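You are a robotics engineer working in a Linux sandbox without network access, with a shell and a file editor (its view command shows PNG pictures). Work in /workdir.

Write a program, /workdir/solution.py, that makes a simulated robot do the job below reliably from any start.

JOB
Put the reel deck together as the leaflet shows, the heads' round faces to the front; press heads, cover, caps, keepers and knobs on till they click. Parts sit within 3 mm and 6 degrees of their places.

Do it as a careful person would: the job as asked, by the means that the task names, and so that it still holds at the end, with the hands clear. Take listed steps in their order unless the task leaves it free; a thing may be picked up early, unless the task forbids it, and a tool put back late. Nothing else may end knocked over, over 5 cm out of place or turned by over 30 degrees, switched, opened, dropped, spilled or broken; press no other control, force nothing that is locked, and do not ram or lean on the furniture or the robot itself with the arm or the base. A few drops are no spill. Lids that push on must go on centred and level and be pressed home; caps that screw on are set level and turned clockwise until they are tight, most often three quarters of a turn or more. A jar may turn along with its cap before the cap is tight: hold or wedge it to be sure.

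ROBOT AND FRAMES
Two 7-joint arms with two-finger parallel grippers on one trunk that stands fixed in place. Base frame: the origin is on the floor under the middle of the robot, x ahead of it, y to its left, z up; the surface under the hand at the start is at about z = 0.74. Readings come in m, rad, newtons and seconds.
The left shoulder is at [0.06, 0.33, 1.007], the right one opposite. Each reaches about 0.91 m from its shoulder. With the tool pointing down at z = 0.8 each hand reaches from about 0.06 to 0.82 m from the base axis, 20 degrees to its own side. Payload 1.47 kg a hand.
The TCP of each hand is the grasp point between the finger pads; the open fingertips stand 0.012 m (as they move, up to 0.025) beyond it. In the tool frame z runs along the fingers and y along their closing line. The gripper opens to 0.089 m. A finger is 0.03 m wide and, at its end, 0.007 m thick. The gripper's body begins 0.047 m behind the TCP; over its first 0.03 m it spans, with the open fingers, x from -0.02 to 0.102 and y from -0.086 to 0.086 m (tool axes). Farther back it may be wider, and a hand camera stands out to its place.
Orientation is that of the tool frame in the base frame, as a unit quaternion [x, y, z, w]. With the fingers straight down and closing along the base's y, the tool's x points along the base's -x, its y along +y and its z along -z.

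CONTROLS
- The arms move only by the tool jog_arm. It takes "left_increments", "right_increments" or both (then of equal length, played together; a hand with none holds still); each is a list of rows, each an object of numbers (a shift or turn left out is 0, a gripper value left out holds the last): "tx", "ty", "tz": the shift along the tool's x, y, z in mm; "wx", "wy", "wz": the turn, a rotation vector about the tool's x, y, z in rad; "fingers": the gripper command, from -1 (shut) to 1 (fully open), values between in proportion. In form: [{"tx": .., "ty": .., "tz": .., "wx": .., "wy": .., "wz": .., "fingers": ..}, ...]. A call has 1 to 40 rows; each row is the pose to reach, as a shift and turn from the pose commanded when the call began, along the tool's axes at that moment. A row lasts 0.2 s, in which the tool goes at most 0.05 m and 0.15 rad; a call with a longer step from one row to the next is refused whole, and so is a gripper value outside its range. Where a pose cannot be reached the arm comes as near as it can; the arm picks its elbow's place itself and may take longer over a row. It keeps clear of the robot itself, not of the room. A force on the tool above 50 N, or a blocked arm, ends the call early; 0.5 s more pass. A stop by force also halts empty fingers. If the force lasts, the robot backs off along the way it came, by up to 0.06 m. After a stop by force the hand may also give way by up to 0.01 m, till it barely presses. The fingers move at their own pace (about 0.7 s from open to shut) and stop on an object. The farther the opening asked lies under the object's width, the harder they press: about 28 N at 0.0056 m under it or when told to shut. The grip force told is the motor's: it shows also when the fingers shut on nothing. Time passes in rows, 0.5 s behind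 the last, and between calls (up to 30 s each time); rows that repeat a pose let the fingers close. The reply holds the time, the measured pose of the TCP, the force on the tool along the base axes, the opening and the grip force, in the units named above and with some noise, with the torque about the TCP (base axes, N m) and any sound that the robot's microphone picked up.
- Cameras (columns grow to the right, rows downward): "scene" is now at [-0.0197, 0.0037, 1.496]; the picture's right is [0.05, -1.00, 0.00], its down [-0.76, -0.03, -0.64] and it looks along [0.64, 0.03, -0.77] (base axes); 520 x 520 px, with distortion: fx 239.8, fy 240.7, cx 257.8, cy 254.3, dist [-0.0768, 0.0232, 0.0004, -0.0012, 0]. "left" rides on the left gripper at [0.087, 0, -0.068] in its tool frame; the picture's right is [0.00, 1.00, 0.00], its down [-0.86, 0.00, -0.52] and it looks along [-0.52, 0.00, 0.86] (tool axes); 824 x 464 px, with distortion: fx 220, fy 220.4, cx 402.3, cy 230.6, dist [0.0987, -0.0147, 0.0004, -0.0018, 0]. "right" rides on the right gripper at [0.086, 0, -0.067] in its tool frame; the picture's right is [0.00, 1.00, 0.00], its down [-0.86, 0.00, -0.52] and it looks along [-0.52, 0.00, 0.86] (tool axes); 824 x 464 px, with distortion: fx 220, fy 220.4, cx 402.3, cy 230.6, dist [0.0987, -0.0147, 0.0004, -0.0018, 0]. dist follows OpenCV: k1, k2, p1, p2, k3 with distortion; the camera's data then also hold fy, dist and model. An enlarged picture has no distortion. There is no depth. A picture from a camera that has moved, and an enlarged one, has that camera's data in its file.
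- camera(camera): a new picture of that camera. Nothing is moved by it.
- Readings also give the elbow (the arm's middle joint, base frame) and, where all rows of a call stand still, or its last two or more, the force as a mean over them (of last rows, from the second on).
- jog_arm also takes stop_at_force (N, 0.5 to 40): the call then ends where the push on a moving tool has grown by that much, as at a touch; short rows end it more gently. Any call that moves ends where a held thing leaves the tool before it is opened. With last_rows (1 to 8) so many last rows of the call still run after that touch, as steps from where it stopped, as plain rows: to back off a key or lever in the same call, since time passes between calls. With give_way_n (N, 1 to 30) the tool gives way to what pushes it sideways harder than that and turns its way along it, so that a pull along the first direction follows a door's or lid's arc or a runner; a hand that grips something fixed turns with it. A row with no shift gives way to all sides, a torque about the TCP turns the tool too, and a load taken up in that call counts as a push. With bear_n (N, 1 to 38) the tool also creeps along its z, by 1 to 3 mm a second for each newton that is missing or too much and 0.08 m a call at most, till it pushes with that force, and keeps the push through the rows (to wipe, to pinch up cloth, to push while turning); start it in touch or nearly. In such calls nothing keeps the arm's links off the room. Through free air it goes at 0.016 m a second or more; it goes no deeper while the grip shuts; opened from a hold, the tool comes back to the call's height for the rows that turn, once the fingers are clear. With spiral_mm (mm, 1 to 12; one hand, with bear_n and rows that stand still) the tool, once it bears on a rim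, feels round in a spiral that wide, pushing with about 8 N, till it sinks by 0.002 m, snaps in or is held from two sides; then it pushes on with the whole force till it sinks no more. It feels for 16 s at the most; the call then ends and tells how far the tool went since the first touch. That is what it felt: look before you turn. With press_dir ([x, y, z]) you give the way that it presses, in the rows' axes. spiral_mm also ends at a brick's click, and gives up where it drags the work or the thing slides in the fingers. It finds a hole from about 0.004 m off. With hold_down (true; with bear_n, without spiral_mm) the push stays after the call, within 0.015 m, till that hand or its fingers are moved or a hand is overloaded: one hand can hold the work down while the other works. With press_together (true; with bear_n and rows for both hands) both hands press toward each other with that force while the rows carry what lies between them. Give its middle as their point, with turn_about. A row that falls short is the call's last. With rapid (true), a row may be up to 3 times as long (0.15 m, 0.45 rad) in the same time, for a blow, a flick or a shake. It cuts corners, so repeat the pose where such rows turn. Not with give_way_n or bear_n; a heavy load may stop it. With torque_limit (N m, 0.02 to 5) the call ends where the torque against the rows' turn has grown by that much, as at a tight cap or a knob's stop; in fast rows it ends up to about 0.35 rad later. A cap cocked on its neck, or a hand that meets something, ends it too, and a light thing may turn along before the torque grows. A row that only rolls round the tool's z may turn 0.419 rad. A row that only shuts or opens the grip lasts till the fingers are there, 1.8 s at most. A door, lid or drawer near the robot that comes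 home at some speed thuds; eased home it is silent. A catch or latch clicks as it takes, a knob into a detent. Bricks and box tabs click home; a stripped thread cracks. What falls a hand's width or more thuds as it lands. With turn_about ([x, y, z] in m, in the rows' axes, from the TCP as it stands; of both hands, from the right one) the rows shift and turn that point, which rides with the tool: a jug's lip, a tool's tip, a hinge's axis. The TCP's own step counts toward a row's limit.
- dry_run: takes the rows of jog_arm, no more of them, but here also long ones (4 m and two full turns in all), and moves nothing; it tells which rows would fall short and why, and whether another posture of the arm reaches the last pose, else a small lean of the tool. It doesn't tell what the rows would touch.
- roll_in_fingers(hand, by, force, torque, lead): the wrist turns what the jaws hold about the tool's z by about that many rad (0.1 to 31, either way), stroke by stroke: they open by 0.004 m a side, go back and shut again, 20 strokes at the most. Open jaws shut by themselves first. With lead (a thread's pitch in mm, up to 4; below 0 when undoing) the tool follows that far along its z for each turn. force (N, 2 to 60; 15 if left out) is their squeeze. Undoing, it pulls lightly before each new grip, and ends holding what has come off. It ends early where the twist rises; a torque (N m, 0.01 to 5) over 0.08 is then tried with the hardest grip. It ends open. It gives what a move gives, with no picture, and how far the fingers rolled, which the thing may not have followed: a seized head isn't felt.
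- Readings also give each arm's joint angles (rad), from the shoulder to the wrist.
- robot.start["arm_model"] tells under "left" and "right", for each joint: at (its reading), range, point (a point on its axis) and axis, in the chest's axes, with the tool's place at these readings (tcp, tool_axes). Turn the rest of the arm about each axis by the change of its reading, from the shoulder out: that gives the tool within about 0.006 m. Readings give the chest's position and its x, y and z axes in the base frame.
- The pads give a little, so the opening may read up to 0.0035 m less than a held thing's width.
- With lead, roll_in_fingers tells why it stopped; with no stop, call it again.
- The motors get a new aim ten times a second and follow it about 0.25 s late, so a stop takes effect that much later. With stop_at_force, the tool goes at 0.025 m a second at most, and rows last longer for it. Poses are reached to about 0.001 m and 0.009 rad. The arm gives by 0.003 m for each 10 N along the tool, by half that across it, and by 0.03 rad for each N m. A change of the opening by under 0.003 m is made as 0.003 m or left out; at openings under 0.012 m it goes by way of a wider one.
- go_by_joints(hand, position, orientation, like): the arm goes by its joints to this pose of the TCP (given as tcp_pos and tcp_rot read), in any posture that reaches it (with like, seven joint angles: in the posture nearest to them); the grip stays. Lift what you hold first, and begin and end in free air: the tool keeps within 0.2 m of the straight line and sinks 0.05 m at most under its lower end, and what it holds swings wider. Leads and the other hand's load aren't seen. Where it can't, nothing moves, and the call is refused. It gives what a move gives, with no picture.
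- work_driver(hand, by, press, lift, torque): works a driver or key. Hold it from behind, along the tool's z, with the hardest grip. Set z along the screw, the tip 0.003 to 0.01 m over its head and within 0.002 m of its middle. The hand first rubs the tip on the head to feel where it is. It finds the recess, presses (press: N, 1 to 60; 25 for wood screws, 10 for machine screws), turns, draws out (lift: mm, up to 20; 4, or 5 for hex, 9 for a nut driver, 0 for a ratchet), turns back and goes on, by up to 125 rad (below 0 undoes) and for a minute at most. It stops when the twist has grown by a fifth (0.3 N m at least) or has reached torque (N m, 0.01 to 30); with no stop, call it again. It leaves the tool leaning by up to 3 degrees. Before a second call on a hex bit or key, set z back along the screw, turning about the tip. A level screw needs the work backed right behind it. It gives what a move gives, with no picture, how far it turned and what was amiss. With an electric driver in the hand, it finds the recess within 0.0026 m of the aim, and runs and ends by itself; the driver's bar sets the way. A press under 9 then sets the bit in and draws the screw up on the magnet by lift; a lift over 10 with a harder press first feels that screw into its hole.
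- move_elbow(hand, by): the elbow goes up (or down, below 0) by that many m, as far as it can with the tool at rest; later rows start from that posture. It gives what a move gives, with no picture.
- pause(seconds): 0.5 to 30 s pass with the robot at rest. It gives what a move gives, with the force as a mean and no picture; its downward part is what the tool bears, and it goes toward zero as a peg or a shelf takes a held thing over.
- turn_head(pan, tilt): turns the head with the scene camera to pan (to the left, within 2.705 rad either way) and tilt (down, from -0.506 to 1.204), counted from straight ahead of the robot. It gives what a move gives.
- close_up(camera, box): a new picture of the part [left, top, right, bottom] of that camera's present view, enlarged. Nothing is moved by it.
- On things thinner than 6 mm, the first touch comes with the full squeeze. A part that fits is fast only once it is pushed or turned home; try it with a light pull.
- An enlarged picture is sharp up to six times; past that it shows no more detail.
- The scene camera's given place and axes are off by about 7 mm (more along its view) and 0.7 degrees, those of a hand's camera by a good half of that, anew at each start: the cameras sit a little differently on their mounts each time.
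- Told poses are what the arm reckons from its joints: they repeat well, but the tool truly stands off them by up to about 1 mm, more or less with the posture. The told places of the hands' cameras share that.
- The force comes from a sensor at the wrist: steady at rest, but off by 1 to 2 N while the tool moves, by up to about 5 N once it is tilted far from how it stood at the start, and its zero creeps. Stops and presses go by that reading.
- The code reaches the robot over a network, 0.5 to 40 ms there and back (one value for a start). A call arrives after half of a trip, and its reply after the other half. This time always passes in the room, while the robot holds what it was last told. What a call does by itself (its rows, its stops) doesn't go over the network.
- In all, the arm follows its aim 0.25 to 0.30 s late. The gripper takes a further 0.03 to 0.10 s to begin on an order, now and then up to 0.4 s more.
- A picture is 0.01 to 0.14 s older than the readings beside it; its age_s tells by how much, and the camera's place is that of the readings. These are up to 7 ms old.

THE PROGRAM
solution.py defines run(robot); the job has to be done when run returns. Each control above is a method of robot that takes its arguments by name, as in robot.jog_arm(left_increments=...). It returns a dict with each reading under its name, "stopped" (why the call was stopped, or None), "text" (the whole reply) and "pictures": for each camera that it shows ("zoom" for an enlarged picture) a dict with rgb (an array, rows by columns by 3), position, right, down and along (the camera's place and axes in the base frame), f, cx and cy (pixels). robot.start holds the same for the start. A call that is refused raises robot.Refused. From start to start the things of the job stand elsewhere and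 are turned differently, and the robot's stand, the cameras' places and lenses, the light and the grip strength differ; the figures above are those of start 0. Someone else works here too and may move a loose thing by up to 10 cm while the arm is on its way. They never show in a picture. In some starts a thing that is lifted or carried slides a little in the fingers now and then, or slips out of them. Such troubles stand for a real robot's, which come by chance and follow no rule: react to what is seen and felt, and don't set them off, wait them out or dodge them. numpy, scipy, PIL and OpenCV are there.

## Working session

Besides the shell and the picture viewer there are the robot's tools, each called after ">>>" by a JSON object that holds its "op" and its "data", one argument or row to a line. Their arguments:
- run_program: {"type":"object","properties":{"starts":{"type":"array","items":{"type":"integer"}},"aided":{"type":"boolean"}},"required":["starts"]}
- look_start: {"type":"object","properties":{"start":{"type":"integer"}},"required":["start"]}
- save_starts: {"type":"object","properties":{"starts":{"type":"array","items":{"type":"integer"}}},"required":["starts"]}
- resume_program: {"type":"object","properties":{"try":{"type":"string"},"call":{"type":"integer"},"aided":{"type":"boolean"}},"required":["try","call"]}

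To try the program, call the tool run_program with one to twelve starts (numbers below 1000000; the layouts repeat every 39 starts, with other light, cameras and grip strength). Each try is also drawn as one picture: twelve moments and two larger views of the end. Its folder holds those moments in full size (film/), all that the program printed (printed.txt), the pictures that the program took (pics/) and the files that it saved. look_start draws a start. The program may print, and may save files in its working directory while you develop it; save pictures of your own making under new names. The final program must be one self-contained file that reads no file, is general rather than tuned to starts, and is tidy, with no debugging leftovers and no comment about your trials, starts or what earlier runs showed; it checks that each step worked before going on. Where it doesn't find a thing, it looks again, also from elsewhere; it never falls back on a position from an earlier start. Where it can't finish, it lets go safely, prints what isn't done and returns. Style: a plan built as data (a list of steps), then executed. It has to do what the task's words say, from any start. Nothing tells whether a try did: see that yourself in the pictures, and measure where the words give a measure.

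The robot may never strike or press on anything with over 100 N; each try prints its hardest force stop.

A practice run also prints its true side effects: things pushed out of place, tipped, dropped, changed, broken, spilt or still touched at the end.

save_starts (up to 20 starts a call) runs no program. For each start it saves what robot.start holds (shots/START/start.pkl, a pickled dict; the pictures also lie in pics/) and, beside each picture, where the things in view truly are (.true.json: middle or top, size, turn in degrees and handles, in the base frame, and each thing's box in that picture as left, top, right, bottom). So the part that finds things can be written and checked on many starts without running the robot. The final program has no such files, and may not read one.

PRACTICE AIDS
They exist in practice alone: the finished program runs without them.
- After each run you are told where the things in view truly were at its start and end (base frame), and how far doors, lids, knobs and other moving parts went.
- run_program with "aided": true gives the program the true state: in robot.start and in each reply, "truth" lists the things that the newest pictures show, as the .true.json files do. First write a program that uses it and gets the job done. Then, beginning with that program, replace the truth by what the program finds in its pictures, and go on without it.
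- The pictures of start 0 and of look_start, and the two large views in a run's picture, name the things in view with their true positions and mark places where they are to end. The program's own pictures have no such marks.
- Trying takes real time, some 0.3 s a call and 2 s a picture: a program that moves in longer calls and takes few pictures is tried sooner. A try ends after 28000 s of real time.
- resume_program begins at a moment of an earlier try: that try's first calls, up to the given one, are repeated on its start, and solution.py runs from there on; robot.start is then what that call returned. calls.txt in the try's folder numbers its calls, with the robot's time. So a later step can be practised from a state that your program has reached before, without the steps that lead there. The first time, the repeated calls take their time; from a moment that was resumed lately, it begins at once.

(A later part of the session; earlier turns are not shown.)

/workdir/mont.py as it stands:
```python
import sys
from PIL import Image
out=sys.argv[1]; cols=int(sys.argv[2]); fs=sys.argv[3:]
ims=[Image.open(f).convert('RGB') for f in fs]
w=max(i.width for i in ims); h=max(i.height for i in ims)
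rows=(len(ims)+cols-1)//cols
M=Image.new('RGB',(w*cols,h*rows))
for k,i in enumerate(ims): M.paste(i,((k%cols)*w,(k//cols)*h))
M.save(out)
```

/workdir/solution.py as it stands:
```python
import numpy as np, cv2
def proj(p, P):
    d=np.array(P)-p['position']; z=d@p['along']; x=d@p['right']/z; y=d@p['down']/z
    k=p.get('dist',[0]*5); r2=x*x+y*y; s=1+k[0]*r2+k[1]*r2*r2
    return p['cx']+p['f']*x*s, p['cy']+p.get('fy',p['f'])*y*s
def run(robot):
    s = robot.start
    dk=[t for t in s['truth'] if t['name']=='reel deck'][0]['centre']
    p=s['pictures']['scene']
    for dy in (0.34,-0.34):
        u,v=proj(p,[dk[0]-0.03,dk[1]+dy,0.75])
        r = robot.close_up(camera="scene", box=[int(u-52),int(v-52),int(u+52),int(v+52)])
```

View /workdir/v/a.png

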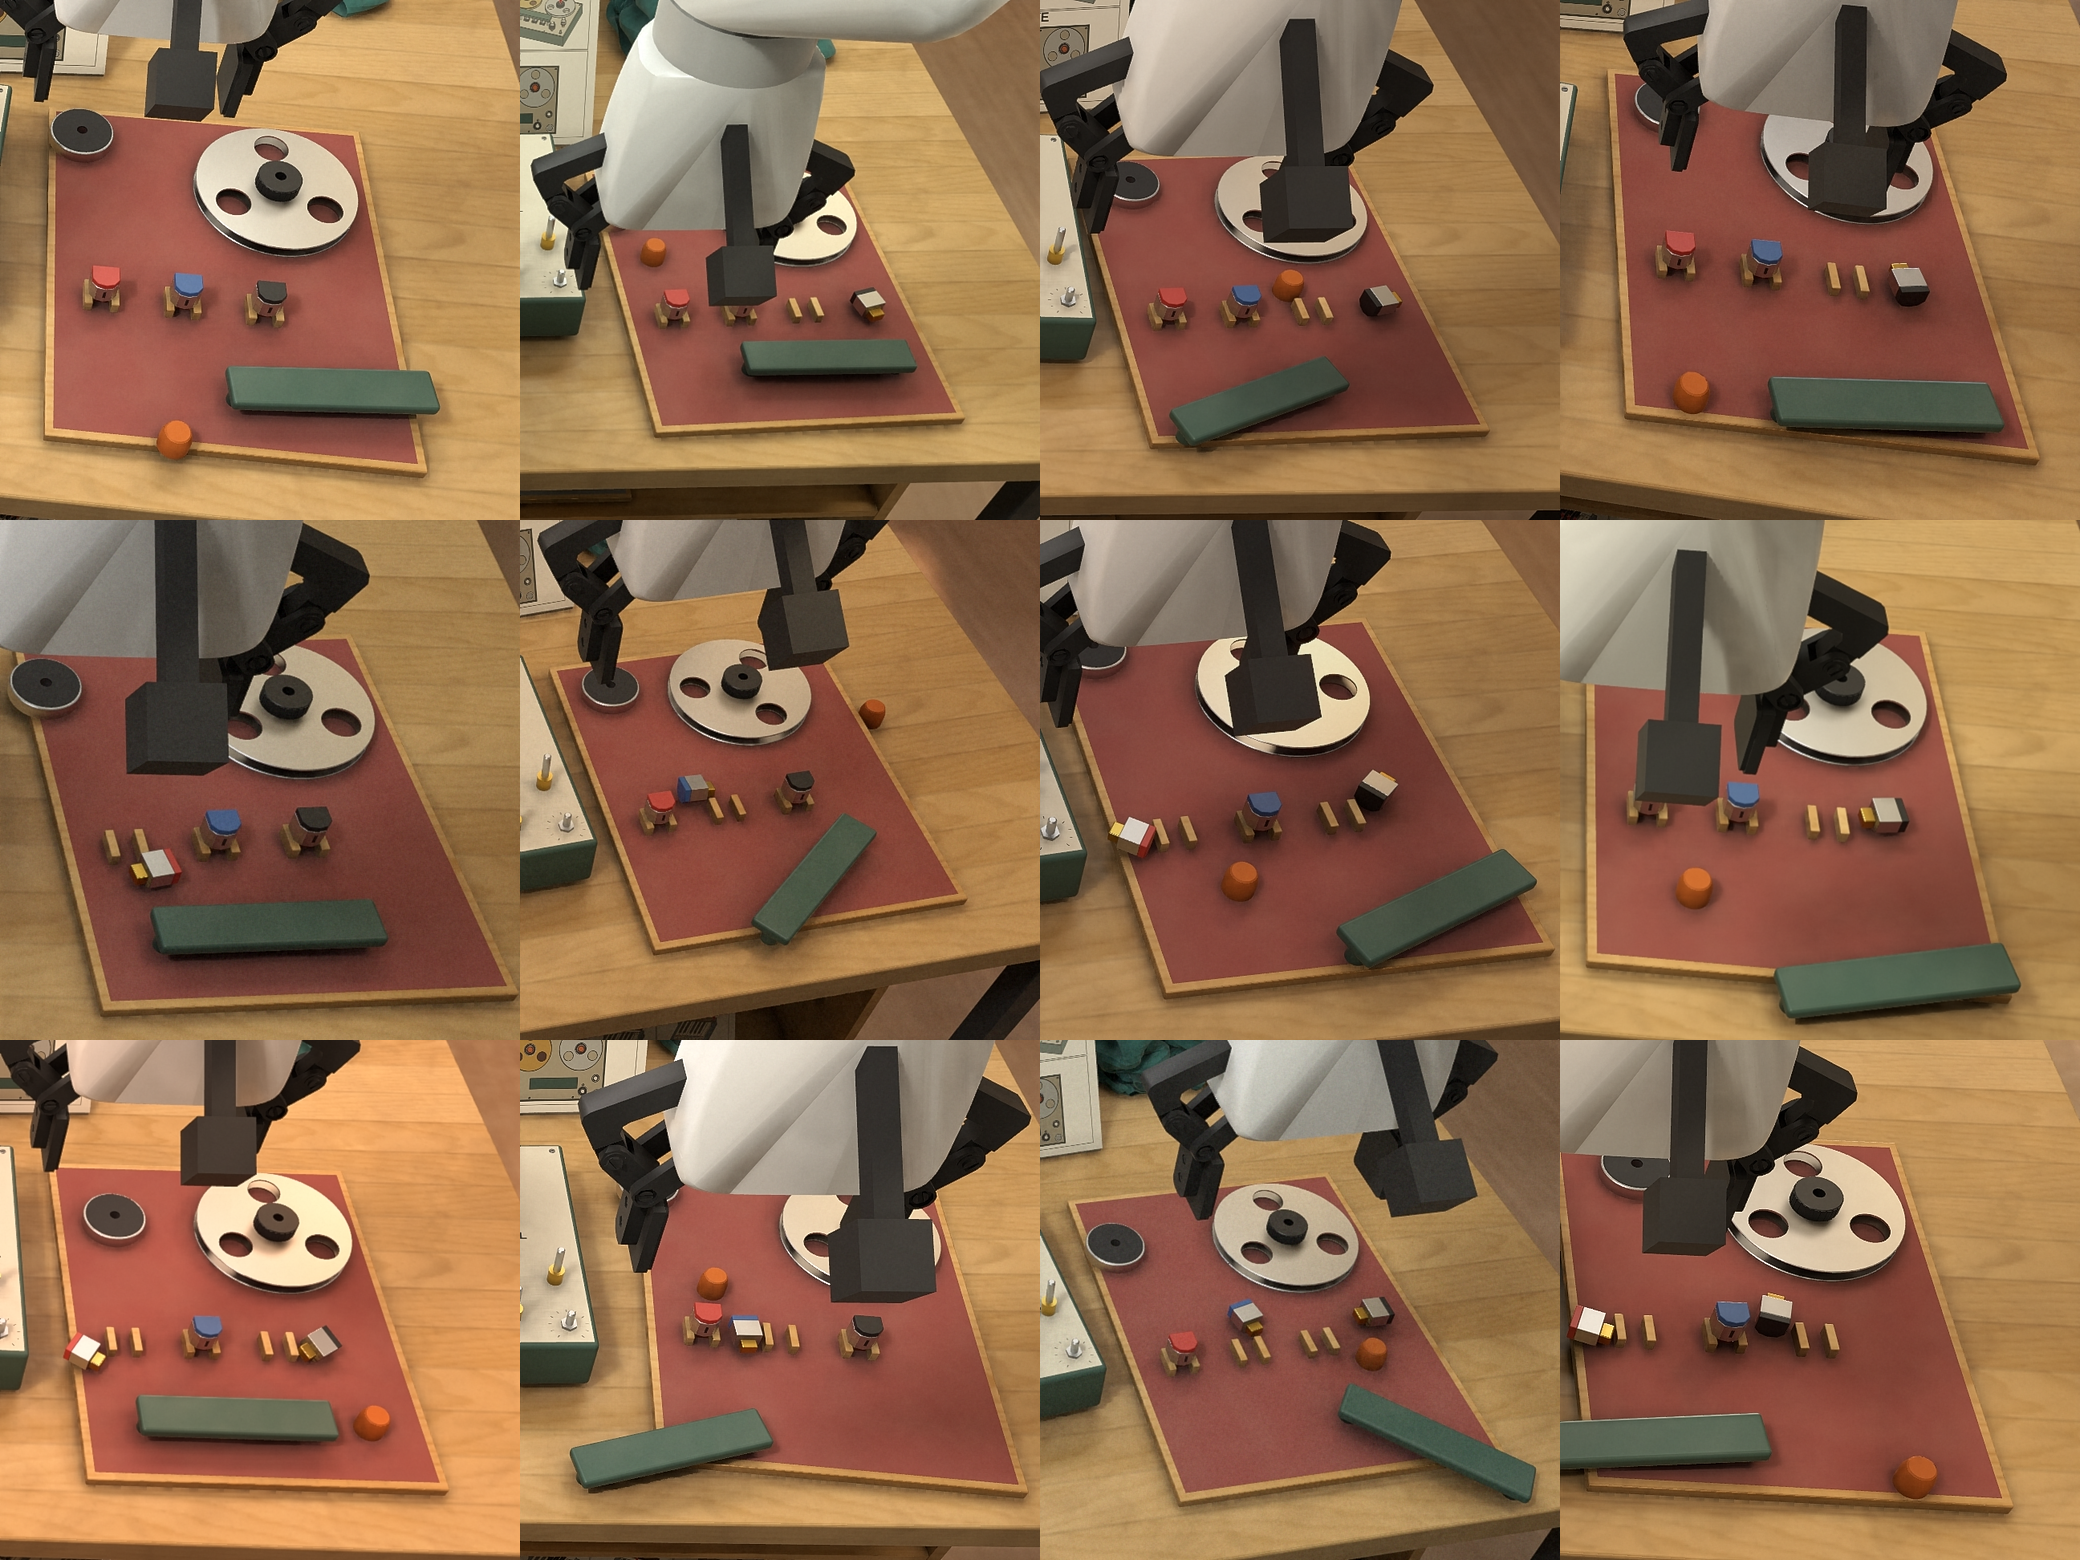

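View /workdir/v/b.png

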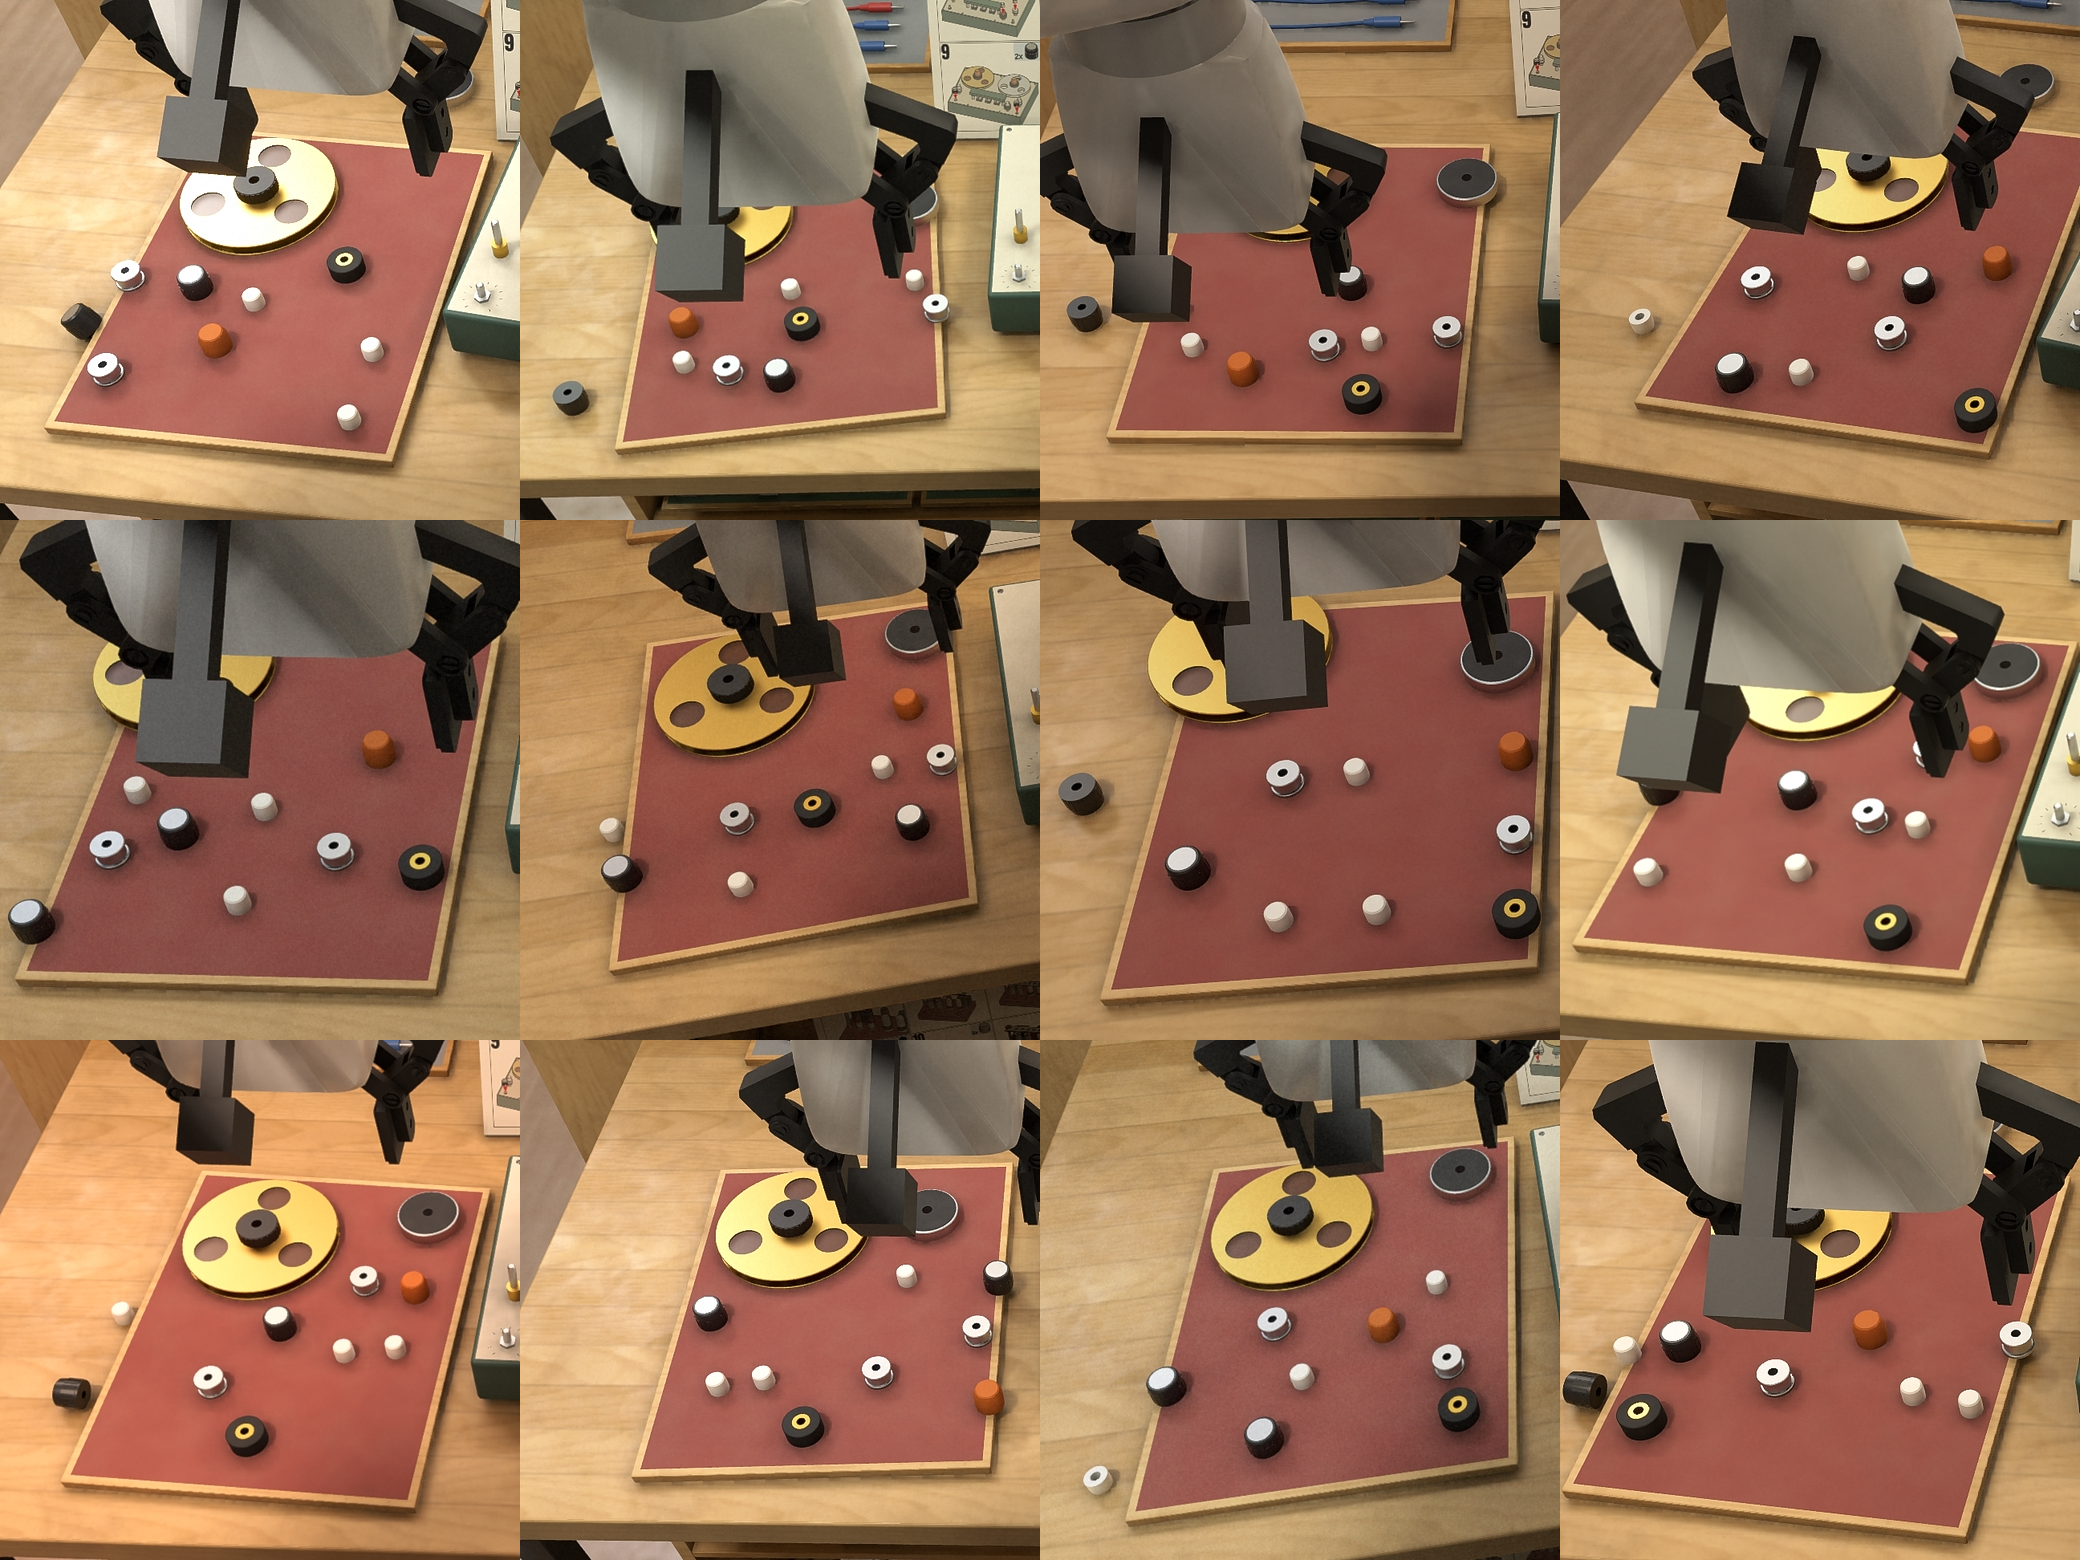

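```bash
cd /workdir; mkdir -p dev; cat > dev/lib0.py <<'EOF'
import time, pickle
import numpy as np, cv2
from scipy.spatial.transform import Rotation as Rot

DOWN = np.array([[-1., 0, 0], [0, 1, 0], [0, 0, -1]])
def rz(a): return Rot.from_rotvec([0, 0, a]).as_matrix()
def ry(a): return Rot.from_rotvec([0, a, 0]).as_matrix()
def rx(a): return Rot.from_rotvec([a, 0, 0]).as_matrix()
def tool(yaw=0., tilt=0., roll=0.):
    return rz(np.radians(yaw)) @ DOWN @ ry(np.radians(tilt)) @ rx(np.radians(roll))

def proj(p, P):
    d = np.atleast_2d(P) - p['position']; z = d @ p['along']; x = d @ p['right'] / z; y = d @ p['down'] / z
    k = p.get('dist') if p.get('dist') is not None else [0] * 5
    r2 = x * x + y * y; s = 1 + k[0] * r2 + k[1] * r2 * r2
    xd = x * s + 2 * k[2] * x * y + k[3] * (r2 + 2 * x * x); yd = y * s + k[2] * (r2 + 2 * y * y) + 2 * k[3] * x * y
    return np.c_[p['cx'] + p['f'] * xd, p['cy'] + p.get('fy', p['f']) * yd]

class Bot:
    def __init__(s, robot):
        s.r = robot; s.last = robot.start; s.n = 0
        s.cmd = {h: s.pose(h) for h in ('left', 'right')}
        s.base = {}; s.mount = {}
        for h, p in robot.start.get('pictures', {}).items():
            s.base[h] = {k: v for k, v in p.items() if k != 'rgb'}
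            if h in ('left', 'right'):
                P, R = s.pose(h)
                s.mount[h] = (R.T @ (p['position'] - P), R.T @ np.c_[p['right'], p['down'], p['along']])
        s.log = []
    def pose(s, h):
        return np.array(s.last[h + '_tcp_pos']), Rot.from_quat(s.last[h + '_tcp_rot']).as_matrix()
    def call(s, name, **kw):
        r = getattr(s.r, name)(**kw); s.n += 1
        if 'left_tcp_pos' in r: s.last = r
        return r
    def rows(s, h, P, R, v=0.04, w=0.14, f=None):
        P0, R0 = s.cmd[h]
        d = R0.T @ (np.array(P) - P0); rv = Rot.from_matrix(R0.T @ R).as_rotvec()
        n = int(max(1, np.ceil(np.linalg.norm(d) / v), np.ceil(np.linalg.norm(rv) / w)))
        out = []
        for i in range(1, n + 1):
            t = i / n
            row = dict(zip(('tx', 'ty', 'tz', 'wx', 'wy', 'wz'), map(float, np.r_[d * t * 1000, rv * t])))
            if f is not None: row['fingers'] = f
            out.append(row)
        return out
    def go(s, h, P, R=None, v=0.04, w=0.14, width=None, hold=1, **kw):
        if R is None: R = s.cmd[h][1]
        f = None if width is None else float(np.clip(width / 0.089 * 2 - 1, -1, 1))
        rows = s.rows(h, P, R, v, w, f); rows += [rows[-1]] * hold
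        r = s.call('jog_arm', **{h + '_increments': rows}, **kw)
        s.cmd[h] = (np.array(P, float), R) if not r['stopped'] else s.pose(h)
        return r
    def cam(s, h):
        if h == 'scene': return s.base[h]
        P, R = s.pose(h); t, C = s.mount[h]; C = R @ C
        return dict(s.base[h], position=P + R @ t, right=C[:, 0], down=C[:, 1], along=C[:, 2])
    def zoom(s, h, P, z=6.):
        c = s.cam(h); u, v = proj(c, P)[0]
        W, H = (520, 520) if h == 'scene' else (824, 464)
        w, hh = W / z / 2, H / z / 2
        u = np.clip(u, w, W - w); v = np.clip(v, hh, H - hh)
        r = s.call('close_up', camera=h, box=[int(u - w), int(v - hh), int(u + w), int(v + hh)])
        p = dict(r['pictures']['zoom']); p['hand'] = h
        if h != 'scene': p['tcp'] = s.pose(h); p['width'] = s.last[h + '_width']; p['joints'] = s.last[h + '_joint angles']
        s.log.append(p)
        return p
    def aim(s, h, P, dist, R, px=(0, -0.25)):
        t, C = s.mount[h]; d = C @ np.array([px[0], px[1], 1.]); d /= np.linalg.norm(d)
        return np.array(P) - R @ (t + d * dist)
    def save(s, name='log.pkl'):
        pickle.dump(s.log, open(name, 'wb'))
EOF
cat > dev/e1.py <<'EOF'
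def run(robot):
    b = Bot(robot)
    t0=time.time()
    r = b.go('right', [0.40,-0.40,1.0], tool(0))
    print(time.time()-t0, list(r.keys()), list(r.get('pictures',{})), r['text'])
    D = np.array([0.591,0.015,0.79])
    for yaw in (0, -40, 40, -90):
        R = tool(yaw)
        t0=time.time()
        r = b.go('left', b.aim('left', D, 0.25, R), R, hold=3)
        print('go',time.time()-t0, r['t'], r['stopped'], r['left_tcp_pos'], b.cmd['left'][0], r['left_joint angles'])
        t0=time.time()
        p = b.zoom('left', D, 2.)
        print('zoom',time.time()-t0, p['f'], p['rgb'].shape, b.last['t'])
    r = b.call('camera', camera='left'); print(r['text'], list(r))
    b.save()
EOF
cat dev/lib0.py dev/e1.py > solution.py
```

```text
(no output)
```

>>> {"op": "run_program", "data": {
  "starts": [0],
  "aided": true
}}

```text
start 0: the program ran to its end; ended at 13 s after 10 calls; force stops 0; side effects: none; picture: runs/005_start0/film.png
truly, at the start (base frame, m): reel deck middle [0.591, 0.015, 0.792], turned -90.0 degrees; reel platter middle [0.656, 0.218, 0.755], turned -180.0 degrees; full reel middle [0.645, 0.369, 0.76], turned -92.0 degrees; guide roller middle [0.487, 0.416, 0.756], turned -67.0 degrees; reel platter middle [0.686, -0.222, 0.755], turned -90.0 degrees; empty reel middle [0.652, -0.357, 0.76], turned -90.0 degrees; guide roller middle [0.639, 0.458, 0.752], turned 14.0 degrees; pinch roller middle [0.478, 0.231, 0.756], turned -172.0 degrees; reel keeper middle [0.591, 0.27, 0.758], turned -86.0 degrees; black knob middle [0.514, 0.295, 0.758], turned 144.0 degrees; reel keeper middle [0.57, -0.187, 0.758], turned 86.0 degrees; black knob middle [0.436, 0.452, 0.758], turned -9.0 degrees; roller cap middle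 [0.499, 0.332, 0.755], turned -12.0 degrees; roller cap middle [0.526, 0.383, 0.755], turned -85.0 degrees; roller cap middle [0.524, 0.449, 0.755], turned -3.0 degrees; erase head middle [0.534, -0.384, 0.758], turned -173.0 degrees
truly, at the end (base frame, m): reel deck middle [0.591, 0.015, 0.792], turned -90.0 degrees; reel platter middle [0.656, 0.218, 0.755], turned -180.0 degrees; full reel middle [0.645, 0.369, 0.76], turned -92.0 degrees; guide roller middle [0.487, 0.416, 0.756], turned -67.0 degrees; reel platter middle [0.686, -0.222, 0.755], turned -90.0 degrees; empty reel middle [0.652, -0.357, 0.76], turned -90.0 degrees; pinch roller middle [0.478, 0.231, 0.756], turned -172.0 degrees; reel keeper middle [0.591, 0.27, 0.758], turned -86.0 degrees; black knob middle [0.514, 0.295, 0.758], turned 144.0 degrees; reel keeper middle [0.57, -0.187, 0.758], turned 86.0 degrees; black knob middle [0.436, 0.452, 0.758], turned -9.0 degrees; erase head middle [0.534, -0.384, 0.758], turned -173.0 degrees; record head middle [0.55, -0.243, 0.758], turned 90.0 degrees; play head middle [0.531, -0.277, 0.765], turned -90.0 degrees; head cover middle [0.448, -0.351, 0.76], turned 91.0 degrees; reel deck leaflet middle [0.853, -0.036, 0.873], turned -90.0 degrees
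1.6712288856506348 ['stopped', 'text', 't', 'left_tcp_pos', 'left_tcp_rot', 'left_force', 'left_moment', 'left_width', 'left_finger_force', 'left_joint angles', 'left_elbow', 'right_tcp_pos', 'right_tcp_rot', 'right_force', 'right_moment', 'right_width', 'right_finger_force', 'right_joint angles', 'right_elbow', "right joints allow a turn about the tool's z of", 'chest position', 'chest axes', 'head pan, tilt', 'truth', 'pictures'] [] t: 2.2
left_tcp_pos: [0.4255, 0.1838, 1.0819]
left_tcp_rot: [0.0, 1.0, 0.0, 0.001]
left_force: [0.0, 0.1, -0.4]
left_moment: [-0.01, -0.01, 0.0]
left_width: 0.0887
left_finger_force: 0.0
left_joint angles: [0.674, -0.3, -0.246, 2.009, -0.073, 1.422, -2.693]
left_elbow: [0.0381, 0.3639, 1.3017]
right_tcp_pos: [0.3995, -0.4, 1.0001]
right_tcp_rot: [0.0, 1.0, 0.001, -0.001]
right_force: [0.0, 0.1, 0.2]
right_moment: [-0.02, 0.0, 0.0]
right_width: 0.0887
right_finger_force: 0.1
right_joint angles: [1.061, -0.888, -0.93, 2.314, -0.672, 1.485, -2.714]
right_elbow: [-0.004, -0.532, 1.216]
right joints allow a turn about the tool's z of: [6.283, -1.047]
chest position: [0.0001, 0.0001, 1.0071]
chest axes: [[1.0, -0.0001, 0.0], [0.0001, 1.0, 0.0], [0.0, 0.0, 1.0]]
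head pan, tilt: [0.045, 0.871]
go 1.8934075832366943 4.7 None [0.6041, 0.0153, 0.9614] [0.60463341 0.01526372 0.96173586] [0.653, 0.572, -0.185, 1.279, 0.103, 1.299, -2.674]
zoom 1.49672269821167 453.5 (460, 824, 3) 4.7
go 1.7722883224487305 6.9 None [0.6018, 0.0061, 0.9616] [0.60161331 0.00643863 0.96173586] [0.066, 0.696, 0.745, 1.237, -0.459, 1.377, -3.063]
zoom 1.7795794010162354 453.5 (460, 824, 3) 6.9
go 2.2929437160491943 10.1 None [0.6009, 0.0241, 0.9618] [0.60127428 0.02396541 0.96173586] [0.157, 0.59, 0.515, 1.314, -0.283, 1.309, -1.775]
zoom 1.3389334678649902 453.5 (460, 824, 3) 10.1
go 3.085204601287842 13.4 None [0.5942, 0.0077, 0.9622] [0.59126372 0.00136659 0.96173586] [-0.159, 1.374, 1.888, 1.216, -1.485, 1.93, -3.065]
zoom 1.4281337261199951 452.6 (460, 824, 3) 13.4
taken ['stopped', 'text', 'taken', 'truth', 'pictures']
```

```bash
cd /workdir; d=$(ls -d runs/* | tail -1); echo $d; ls $d $d/pics; cat $d/printed.txt; cat $d/calls.txt | cut -c1-200
```

```text
runs/005_start0
runs/005_start0:
calls.txt
film
film.png
log.pkl
pics
printed.txt
solution.py

runs/005_start0/pics:
000_left.json
000_left.png
000_right.json
000_right.png
000_scene.json
000_scene.png
003_zoom.json
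003_zoom.png
006_zoom.json
006_zoom.png
008_zoom.json
008_zoom.png
011_zoom.json
011_zoom.png
012_left.json
012_left.png
1.6712288856506348 ['stopped', 'text', 't', 'left_tcp_pos', 'left_tcp_rot', 'left_force', 'left_moment', 'left_width', 'left_finger_force', 'left_joint angles', 'left_elbow', 'right_tcp_pos', 'right_tcp_rot', 'right_force', 'right_moment', 'right_width', 'right_finger_force', 'right_joint angles', 'right_elbow', "right joints allow a turn about the tool's z of", 'chest position', 'chest axes', 'head pan, tilt', 'truth', 'pictures'] [] t: 2.2
left_tcp_pos: [0.4255, 0.1838, 1.0819]
left_tcp_rot: [0.0, 1.0, 0.0, 0.001]
left_force: [0.0, 0.1, -0.4]
left_moment: [-0.01, -0.01, 0.0]
left_width: 0.0887
left_finger_force: 0.0
left_joint angles: [0.674, -0.3, -0.246, 2.009, -0.073, 1.422, -2.693]
left_elbow: [0.0381, 0.3639, 1.3017]
right_tcp_pos: [0.3995, -0.4, 1.0001]
right_tcp_rot: [0.0, 1.0, 0.001, -0.001]
right_force: [0.0, 0.1, 0.2]
right_moment: [-0.02, 0.0, 0.0]
right_width: 0.0887
right_finger_force: 0.1
right_joint angles: [1.061, -0.888, -0.93, 2.314, -0.672, 1.485, -2.714]
right_elbow: [-0.004, -0.532, 1.216]
right joints allow a turn about the tool's z of: [6.283, -1.047]
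chest position: [0.0001, 0.0001, 1.0071]
chest axes: [[1.0, -0.0001, 0.0], [0.0001, 1.0, 0.0], [0.0, 0.0, 1.0]]
head pan, tilt: [0.045, 0.871]
go 1.8934075832366943 4.7 None [0.6041, 0.0153, 0.9614] [0.60463341 0.01526372 0.96173586] [0.653, 0.572, -0.185, 1.279, 0.103, 1.299, -2.674]
zoom 1.49672269821167 453.5 (460, 824, 3) 4.7
go 1.7722883224487305 6.9 None [0.6018, 0.0061, 0.9616] [0.60161331 0.00643863 0.96173586] [0.066, 0.696, 0.745, 1.237, -0.459, 1.377, -3.063]
zoom 1.7795794010162354 453.5 (460, 824, 3) 6.9
go 2.2929437160491943 10.1 None [0.6009, 0.0241, 0.9618] [0.60127428 0.02396541 0.96173586] [0.157, 0.59, 0.515, 1.314, -0.283, 1.309, -1.775]
zoom 1.3389334678649902 453.5 (460, 824, 3) 10.1
go 3.085204601287842 13.4 None [0.5942, 0.0077, 0.9622] [0.59126372 0.00136659 0.96173586] [-0.159, 1.374, 1.888, 1.216, -1.485, 1.93, -3.065]
zoom 1.4281337261199951 452.6 (460, 824, 3) 13.4
taken ['stopped', 'text', 'taken', 'truth', 'pictures']
1 2.2 s jog_arm
2 4.7 s jog_arm
3 4.7 s close_up
4 6.9 s jog_arm
5 6.9 s close_up
6 10.1 s jog_arm
7 10.1 s close_up
8 13.4 s jog_arm
9 13.5 s close_up
10 13.5 s camera
```

```bash
cd /workdir; P=runs/005_start0/pics; python3 mont.py v/a.png 2 $P/003_zoom.png $P/006_zoom.png $P/008_zoom.png $P/011_zoom.png
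```

```text
(no output)
```

View /workdir/v/a.png

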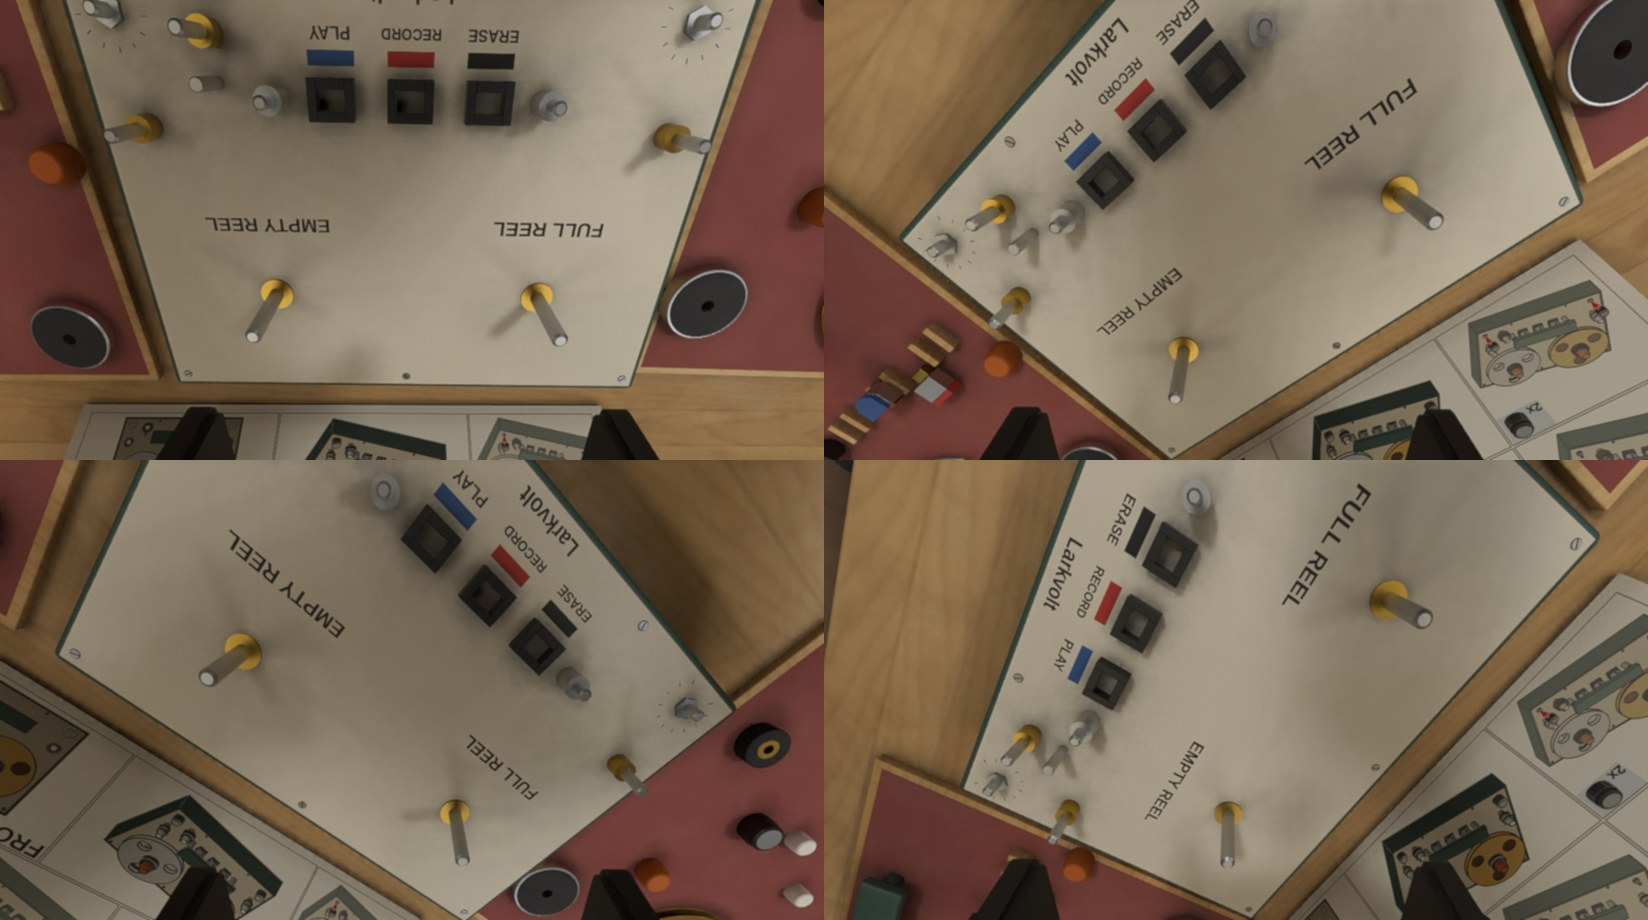

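```bash
cd /workdir; cat > dev/kin.py <<'EOF'

class Chain:
    """Forward and inverse kinematics of one arm, for many poses at once."""

    def __init__(self, model, chest):
        self.at = np.array(model['at'])
        self.lo, self.hi = np.array(model['range']).T
        self.point = np.array(model['point']) + chest
        self.axis = unit(np.array(model['axis']))
        self.tcp = np.array(model['tcp']) + chest
        self.frame = Rot.from_matrix(np.array(model['tool_axes']).T).as_matrix()
        self.cross = np.array([np.cross(np.eye(3), a) for a in self.axis])
        self.square = self.cross @ self.cross

    def forward(self, q):
        n = len(q)
        R, t = np.tile(np.eye(3), (n, 1, 1)), np.zeros((n, 3))
        points, axes = np.zeros((n, 7, 3)), np.zeros((n, 7, 3))
        for j in range(7):
            points[:, j], axes[:, j] = R @ self.point[j] + t, R @ self.axis[j]
            a = (q[:, j] - self.at[j])[:, None, None]
            R = R @ (np.eye(3) + np.sin(a) * self.cross[j] + (1 - np.cos(a)) * self.square[j])
            t = points[:, j] - R @ self.point[j]
        return R @ self.tcp + t, R @ self.frame, points, axes

    def solve(self, P, R, q=None, steps=40):
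        P, R = np.reshape(P, (-1, 3)), np.reshape(R, (-1, 3, 3))
        if q is None:
            d = P - 0.15 * R[:, :, 2] - self.point[0]
            q = np.tile([0, 0.2, 0, 1.5, 0, 1.1, 0.], (len(P), 1))
            q[:, 0] = np.arctan2(d[:, 1], d[:, 0]) * np.sign(self.axis[0, 2])
            _, R0, _, axes = self.forward(q)
            swing = Rot.from_rotvec(np.cross(R0[:, :, 2], R[:, :, 2])).as_matrix() @ R0
            q[:, 6] = np.arctan2(np.sum(np.cross(swing[:, :, 0], R[:, :, 0]) * axes[:, 6], 1),
                                 np.sum(swing[:, :, 0] * R[:, :, 0], 1))
        q = np.array(np.broadcast_to(q, (len(P), 7)))
        for i in range(steps):
            p, r, points, axes = self.forward(q)
            e = np.c_[P - p, 0.3 * Rot.from_matrix(R @ r.transpose(0, 2, 1)).as_rotvec()]
            J = np.concatenate([np.cross(axes, p[:, None] - points), 0.3 * axes], 2).transpose(0, 2, 1)
            pull = -q * [0, 0, 0.25, 0, 0.05, 0, 0]
            pull += np.maximum(self.lo + 0.45 - q, 0) - np.maximum(q - self.hi + 0.45, 0)
            pull *= i < steps - 6
            e -= (J @ pull[:, :, None])[:, :, 0]
            A = J @ J.transpose(0, 2, 1) + 3e-4 * np.eye(6)
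            dq = pull + (J.transpose(0, 2, 1) @ np.linalg.solve(A, e[:, :, None]))[:, :, 0]
            dq /= np.maximum(1, np.abs(dq).max(1, keepdims=True) / 0.4)
            q = np.clip(q + dq, self.lo + 0.03, self.hi - 0.03)
        p, r, _, _ = self.forward(q)
        miss = np.linalg.norm(P - p, axis=1) + 0.3 * Rot.from_matrix(R @ r.transpose(0, 2, 1)).magnitude()
        return q, miss

def unit(v):
    return v / np.linalg.norm(v, axis=-1, keepdims=True)
EOF
cat dev/lib0.py dev/kin.py > dev/l.py; cat > t2.py <<'EOF'
import sys; sys.path.insert(0,'dev')
from l import *
np.set_printoptions(precision=3,suppress=True,linewidth=150)
st=pickle.load(open('shots/0/start.pkl','rb'))
C={h:Chain(st['arm_model'][h],np.array(st['chest position'])) for h in ('left','right')}
for p in pickle.load(open('runs/005_start0/log.pkl','rb')):
    P,R,_,_=C['left'].forward(np.array([p['joints']])); print(P-p['tcp'][0], Rot.from_matrix(R[0].T@p['tcp'][1]).as_rotvec())
c=C['left']
for yaw in (0,45,90,180,270,315):
  for tilt in (-25,0,30,65,90):
    R=tool(yaw,tilt); q,m=c.solve([0.5,0.1,0.8],R); print(yaw,tilt,R[:,2],q[0],m)
for r in (0.66,0.68,0.70,0.72,0.74,.76,.78,.8,.82,.84,.86):
    print(r,[ (round(c.solve([0.06+r,0.33,0.83],tool(180,t))[0][0][3],2), round(c.solve([0.06+r,0.33,0.83],tool(180,t))[1][0],3)) for t in (0,-10,-20,-30,-45)])
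t=time.time(); c.solve(np.tile([0.5,0.1,0.8],(500,1)),np.tile(R,(500,1,1))); print(time.time()-t)
EOF
python3 t2.py 2>&1 | sed 's/np.float64//g'
```

```text
[[-0. -0.  0.]] [ 0.    -0.001 -0.002]
[[0.    0.    0.001]] [0.001 0.001 0.002]
[[ 0. -0.  0.]] [-0.001 -0.001 -0.001]
[[ 0.    -0.    -0.001]] [-0.002  0.001  0.   ]
0 -25 [ 0.423  0.    -0.906] [ 0.55   0.249 -0.103  2.384 -0.958  0.198 -1.77 ] [0.]
0 0 [ 0.  0. -1.] [ 0.432  0.337  0.051  2.132 -0.027  0.673 -2.64 ] [0.]
0 30 [-0.5    0.    -0.866] [ 0.213  0.693  0.23   1.564  0.064  1.38  -2.742] [0.]
0 65 [-0.906  0.    -0.423] [ 0.229  1.353  0.245  0.599  0.185  2.249 -2.679] [0.022]
0 90 [-1.  0. -0.] [ 0.227  1.687 -0.185  0.159  0.739  2.745  3.024] [0.277]
45 -25 [ 0.299  0.299 -0.906] [ 0.668  0.333 -0.059  2.18  -0.694  0.673 -1.184] [0.]
45 0 [ 0.  0. -1.] [ 0.482  0.337 -0.     2.132  0.     0.673 -1.874] [0.]
45 30 [-0.354 -0.354 -0.866] [ 0.254  0.502  0.05   1.89   0.501  1.069 -2.372] [0.]
45 65 [-0.641 -0.641 -0.423] [ 0.048  0.879  0.087  1.499  0.741  1.629 -2.536] [0.]
45 90 [-0.707 -0.707 -0.   ] [ 0.355  1.308 -0.56   1.142  1.394  2.332  3.024] [0.185]
90 -25 [ 0.     0.423 -0.906] [ 0.659  0.502 -0.039  1.866 -0.38   1.07  -0.714] [0.]
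90 0 [ 0.  0. -1.] [ 0.482  0.337  0.     2.131  0.     0.673 -1.089] [0.]
90 30 [-0.    -0.5   -0.866] [ 0.285  0.309  0.066  2.242  0.917  0.607 -1.998] [0.]
90 65 [-0.    -0.906 -0.423] [ 0.006  0.5    0.086  2.193  1.421  1.109 -2.64 ] [0.]
90 90 [-0. -1. -0.] [-0.18   0.791  0.15   2.063  1.469  1.491 -2.84 ] [0.]
180 -25 [-0.423  0.    -0.906] [0.392 0.609 0.018 1.669 0.166 1.272 0.327] [0.]
180 0 [ 0.  0. -1.] [ 0.482  0.337 -0.     2.131  0.     0.673  0.482] [0.]
180 30 [ 0.5   -0.    -0.866] [ 0.513  0.253 -0.074  2.365 -1.348  0.204  1.74 ] [0.]
180 65 [ 0.906 -0.    -0.423] [ 0.536  0.316  0.165  2.506 -2.3    0.934  2.837] [0.]
180 90 [ 1. -0. -0.] [ 0.374  0.673  0.429  2.528 -2.44   1.752  2.951] [0.]
270 -25 [-0.    -0.423 -0.906] [0.316 0.301 0.063 2.241 0.771 0.57  1.294] [0.]
270 0 [ 0.  0. -1.] [0.482 0.337 0.    2.132 0.    0.673 2.052] [0.]
270 30 [ 0.     0.5   -0.866] [ 0.692  0.549 -0.044  1.804 -0.424  1.159  2.466] [0.]
270 65 [ 0.     0.906 -0.423] [ 0.871  0.985 -0.08   1.296 -0.64   1.777  2.55 ] [0.]
270 90 [ 0.  1. -0.] [ 0.673  1.452  0.528  0.812 -1.362  2.428 -3.024] [0.214]
315 -25 [ 0.299 -0.299 -0.906] [0.395 0.25  0.163 2.42  0.882 0.079 2.033] [0.]
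315 0 [ 0.  0. -1.] [ 0.696  0.345 -0.218  2.131  0.117  0.677  2.755] [0.]
315 30 [-0.354  0.354 -0.866] [ 0.794  0.731 -0.335  1.519  0.073  1.428  2.811] [0.]
315 65 [-0.641  0.641 -0.423] [ 0.629  1.549 -0.27   0.215 -0.041  2.467  2.786] [0.036]
315 90 [-0.707  0.707 -0.   ] [ 0.643  1.68   0.181  0.154 -0.472  2.81  -3.024] [0.22]
0.66 [((1.27), (0.0)), ((0.84), (0.0)), ((0.09), (0.038)), ((0.51), (0.076)), ((0.74), (0.154))]
0.68 [((1.12), (0.0)), ((0.4), (0.004)), ((0.06), (0.061)), ((0.77), (0.111)), ((0.72), (0.172))]
0.7 [((0.91), (0.0)), ((0.13), (0.031)), ((0.03), (0.084)), ((0.76), (0.13)), ((0.7), (0.191))]
0.72 [((0.52), (0.0)), ((0.09), (0.053)), ((0.27), (0.093)), ((0.75), (0.149)), ((0.7), (0.212))]
0.74 [((0.22), (0.022)), ((0.06), (0.076)), ((0.62), (0.116)), ((0.73), (0.169)), ((0.7), (0.233))]
0.76 [((0.13), (0.046)), ((0.04), (0.099)), ((0.77), (0.148)), ((0.72), (0.189)), ((0.7), (0.254))]
0.78 [((0.1), (0.069)), ((0.02), (0.122)), ((0.76), (0.167)), ((0.72), (0.209)), ((0.7), (0.276))]
0.8 [((0.07), (0.091)), ((0.33), (0.128)), ((0.75), (0.186)), ((0.71), (0.229)), ((0.7), (0.297))]
0.82 [((0.05), (0.114)), ((0.73), (0.159)), ((0.74), (0.206)), ((0.7), (0.249)), ((0.7), (0.318))]
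0.84 [((0.03), (0.138)), ((0.77), (0.185)), ((0.73), (0.226)), ((0.7), (0.27)), ((0.7), (0.339))]
0.86 [((0.01), (0.162)), ((0.76), (0.204)), ((0.72), (0.245)), ((0.7), (0.29)), ((0.7), (0.36))]
0.061311960220336914
```

```bash
cd /workdir; cat > dev/lib1.py <<'EOF'

LOG = open('log.txt', 'w')
def log(*a):
    print(*[np.round(x, 4).tolist() if isinstance(x, np.ndarray) else x for x in a], file=LOG, flush=True)

class Bot2(Bot):
    def __init__(s, robot):
        Bot.__init__(s, robot)
        st = robot.start
        s.chain = {h: Chain(st['arm_model'][h], np.array(st['chest position'])) for h in ('left', 'right')}
    def ik(s, h, P, R):
        c = s.chain[h]
        q, m = c.solve(P, R)
        q2 = q.copy(); q2[:, 4] = 0; q2[:, 5] = -0.5; q2[:, 6] = 0
        q2, m2 = c.solve(P, R, q2)
        cost = lambda q, m: m[0] * 1000 + abs(q[0, 4]) * 0.5 + abs(q[0, 2])
        return (q[0], m[0]) if cost(q, m) <= cost(q2, m2) else (q2[0], m2[0])
    def fly(s, h, P, R):
        q, m = s.ik(h, P, R)
        try:
            r = s.call('go_by_joints', hand=h, position=[float(x) for x in P], orientation=Rot.from_matrix(R).as_quat().tolist(), like=q.tolist())
        except s.r.Refused as e:
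            log('refused', h, P, q, m, e); return None
        s.cmd[h] = (np.array(P, float), R)
        log('fly', h, r['t'], r['stopped'], s.pose(h)[0] - P, q, np.array(r[h + '_joint angles']), m)
        return r
EOF
cat > dev/e2.py <<'EOF'
def run(robot):
    b = Bot2(robot)
    b.fly('right', np.array([0.30,-0.55,1.05]), tool(180))
    D = np.array([0.575,0.015,0.79])
    for yaw,tilt,roll,dist in [(0,0,0,.24),(45,10,0,.24),(90,0,0,.24),(135,20,0,.22),(180,20,0,.24),(180,45,0,.24),(225,20,0,.24),(270,20,0,.24),(315,0,0,.24),(270,-15,0,.26),(180,30,25,.22),(180,30,-25,.22),(90,50,0,.22),(20,-20,0,.26)]:
        R = tool(yaw,tilt,roll)
        if b.fly('left', b.aim('left', D, dist, R, (0,-0.15)), R):
            b.call('pause', seconds=0.5)
            b.zoom('left', D, 2.3)['tag']='cal'
    T = {t['name']+str(i): np.array(t['centre']) for i,t in enumerate(robot.start['truth'])}
    for name in ['guide roller3','pinch roller7','reel keeper8','black knob9','roller cap12','guide roller6','reel platter1','full reel2']:
        P=T[name]
        for yaw,tilt in [(60,-12),(150,25),(270,-12)]:
            R=tool(yaw,tilt); big='reel p' in name or 'full' in name
            G=b.aim('left',P,0.2 if big else 0.17,R,(0,0.12))
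            if b.fly('left',G,R):
                b.call('pause', seconds=0.5)
                b.zoom('left',P,3 if 'full' in name else 6)['tag']=name
    b.save()
EOF
cat dev/lib0.py dev/kin.py dev/lib1.py dev/e2.py > solution.py
```

```text
(no output)
```

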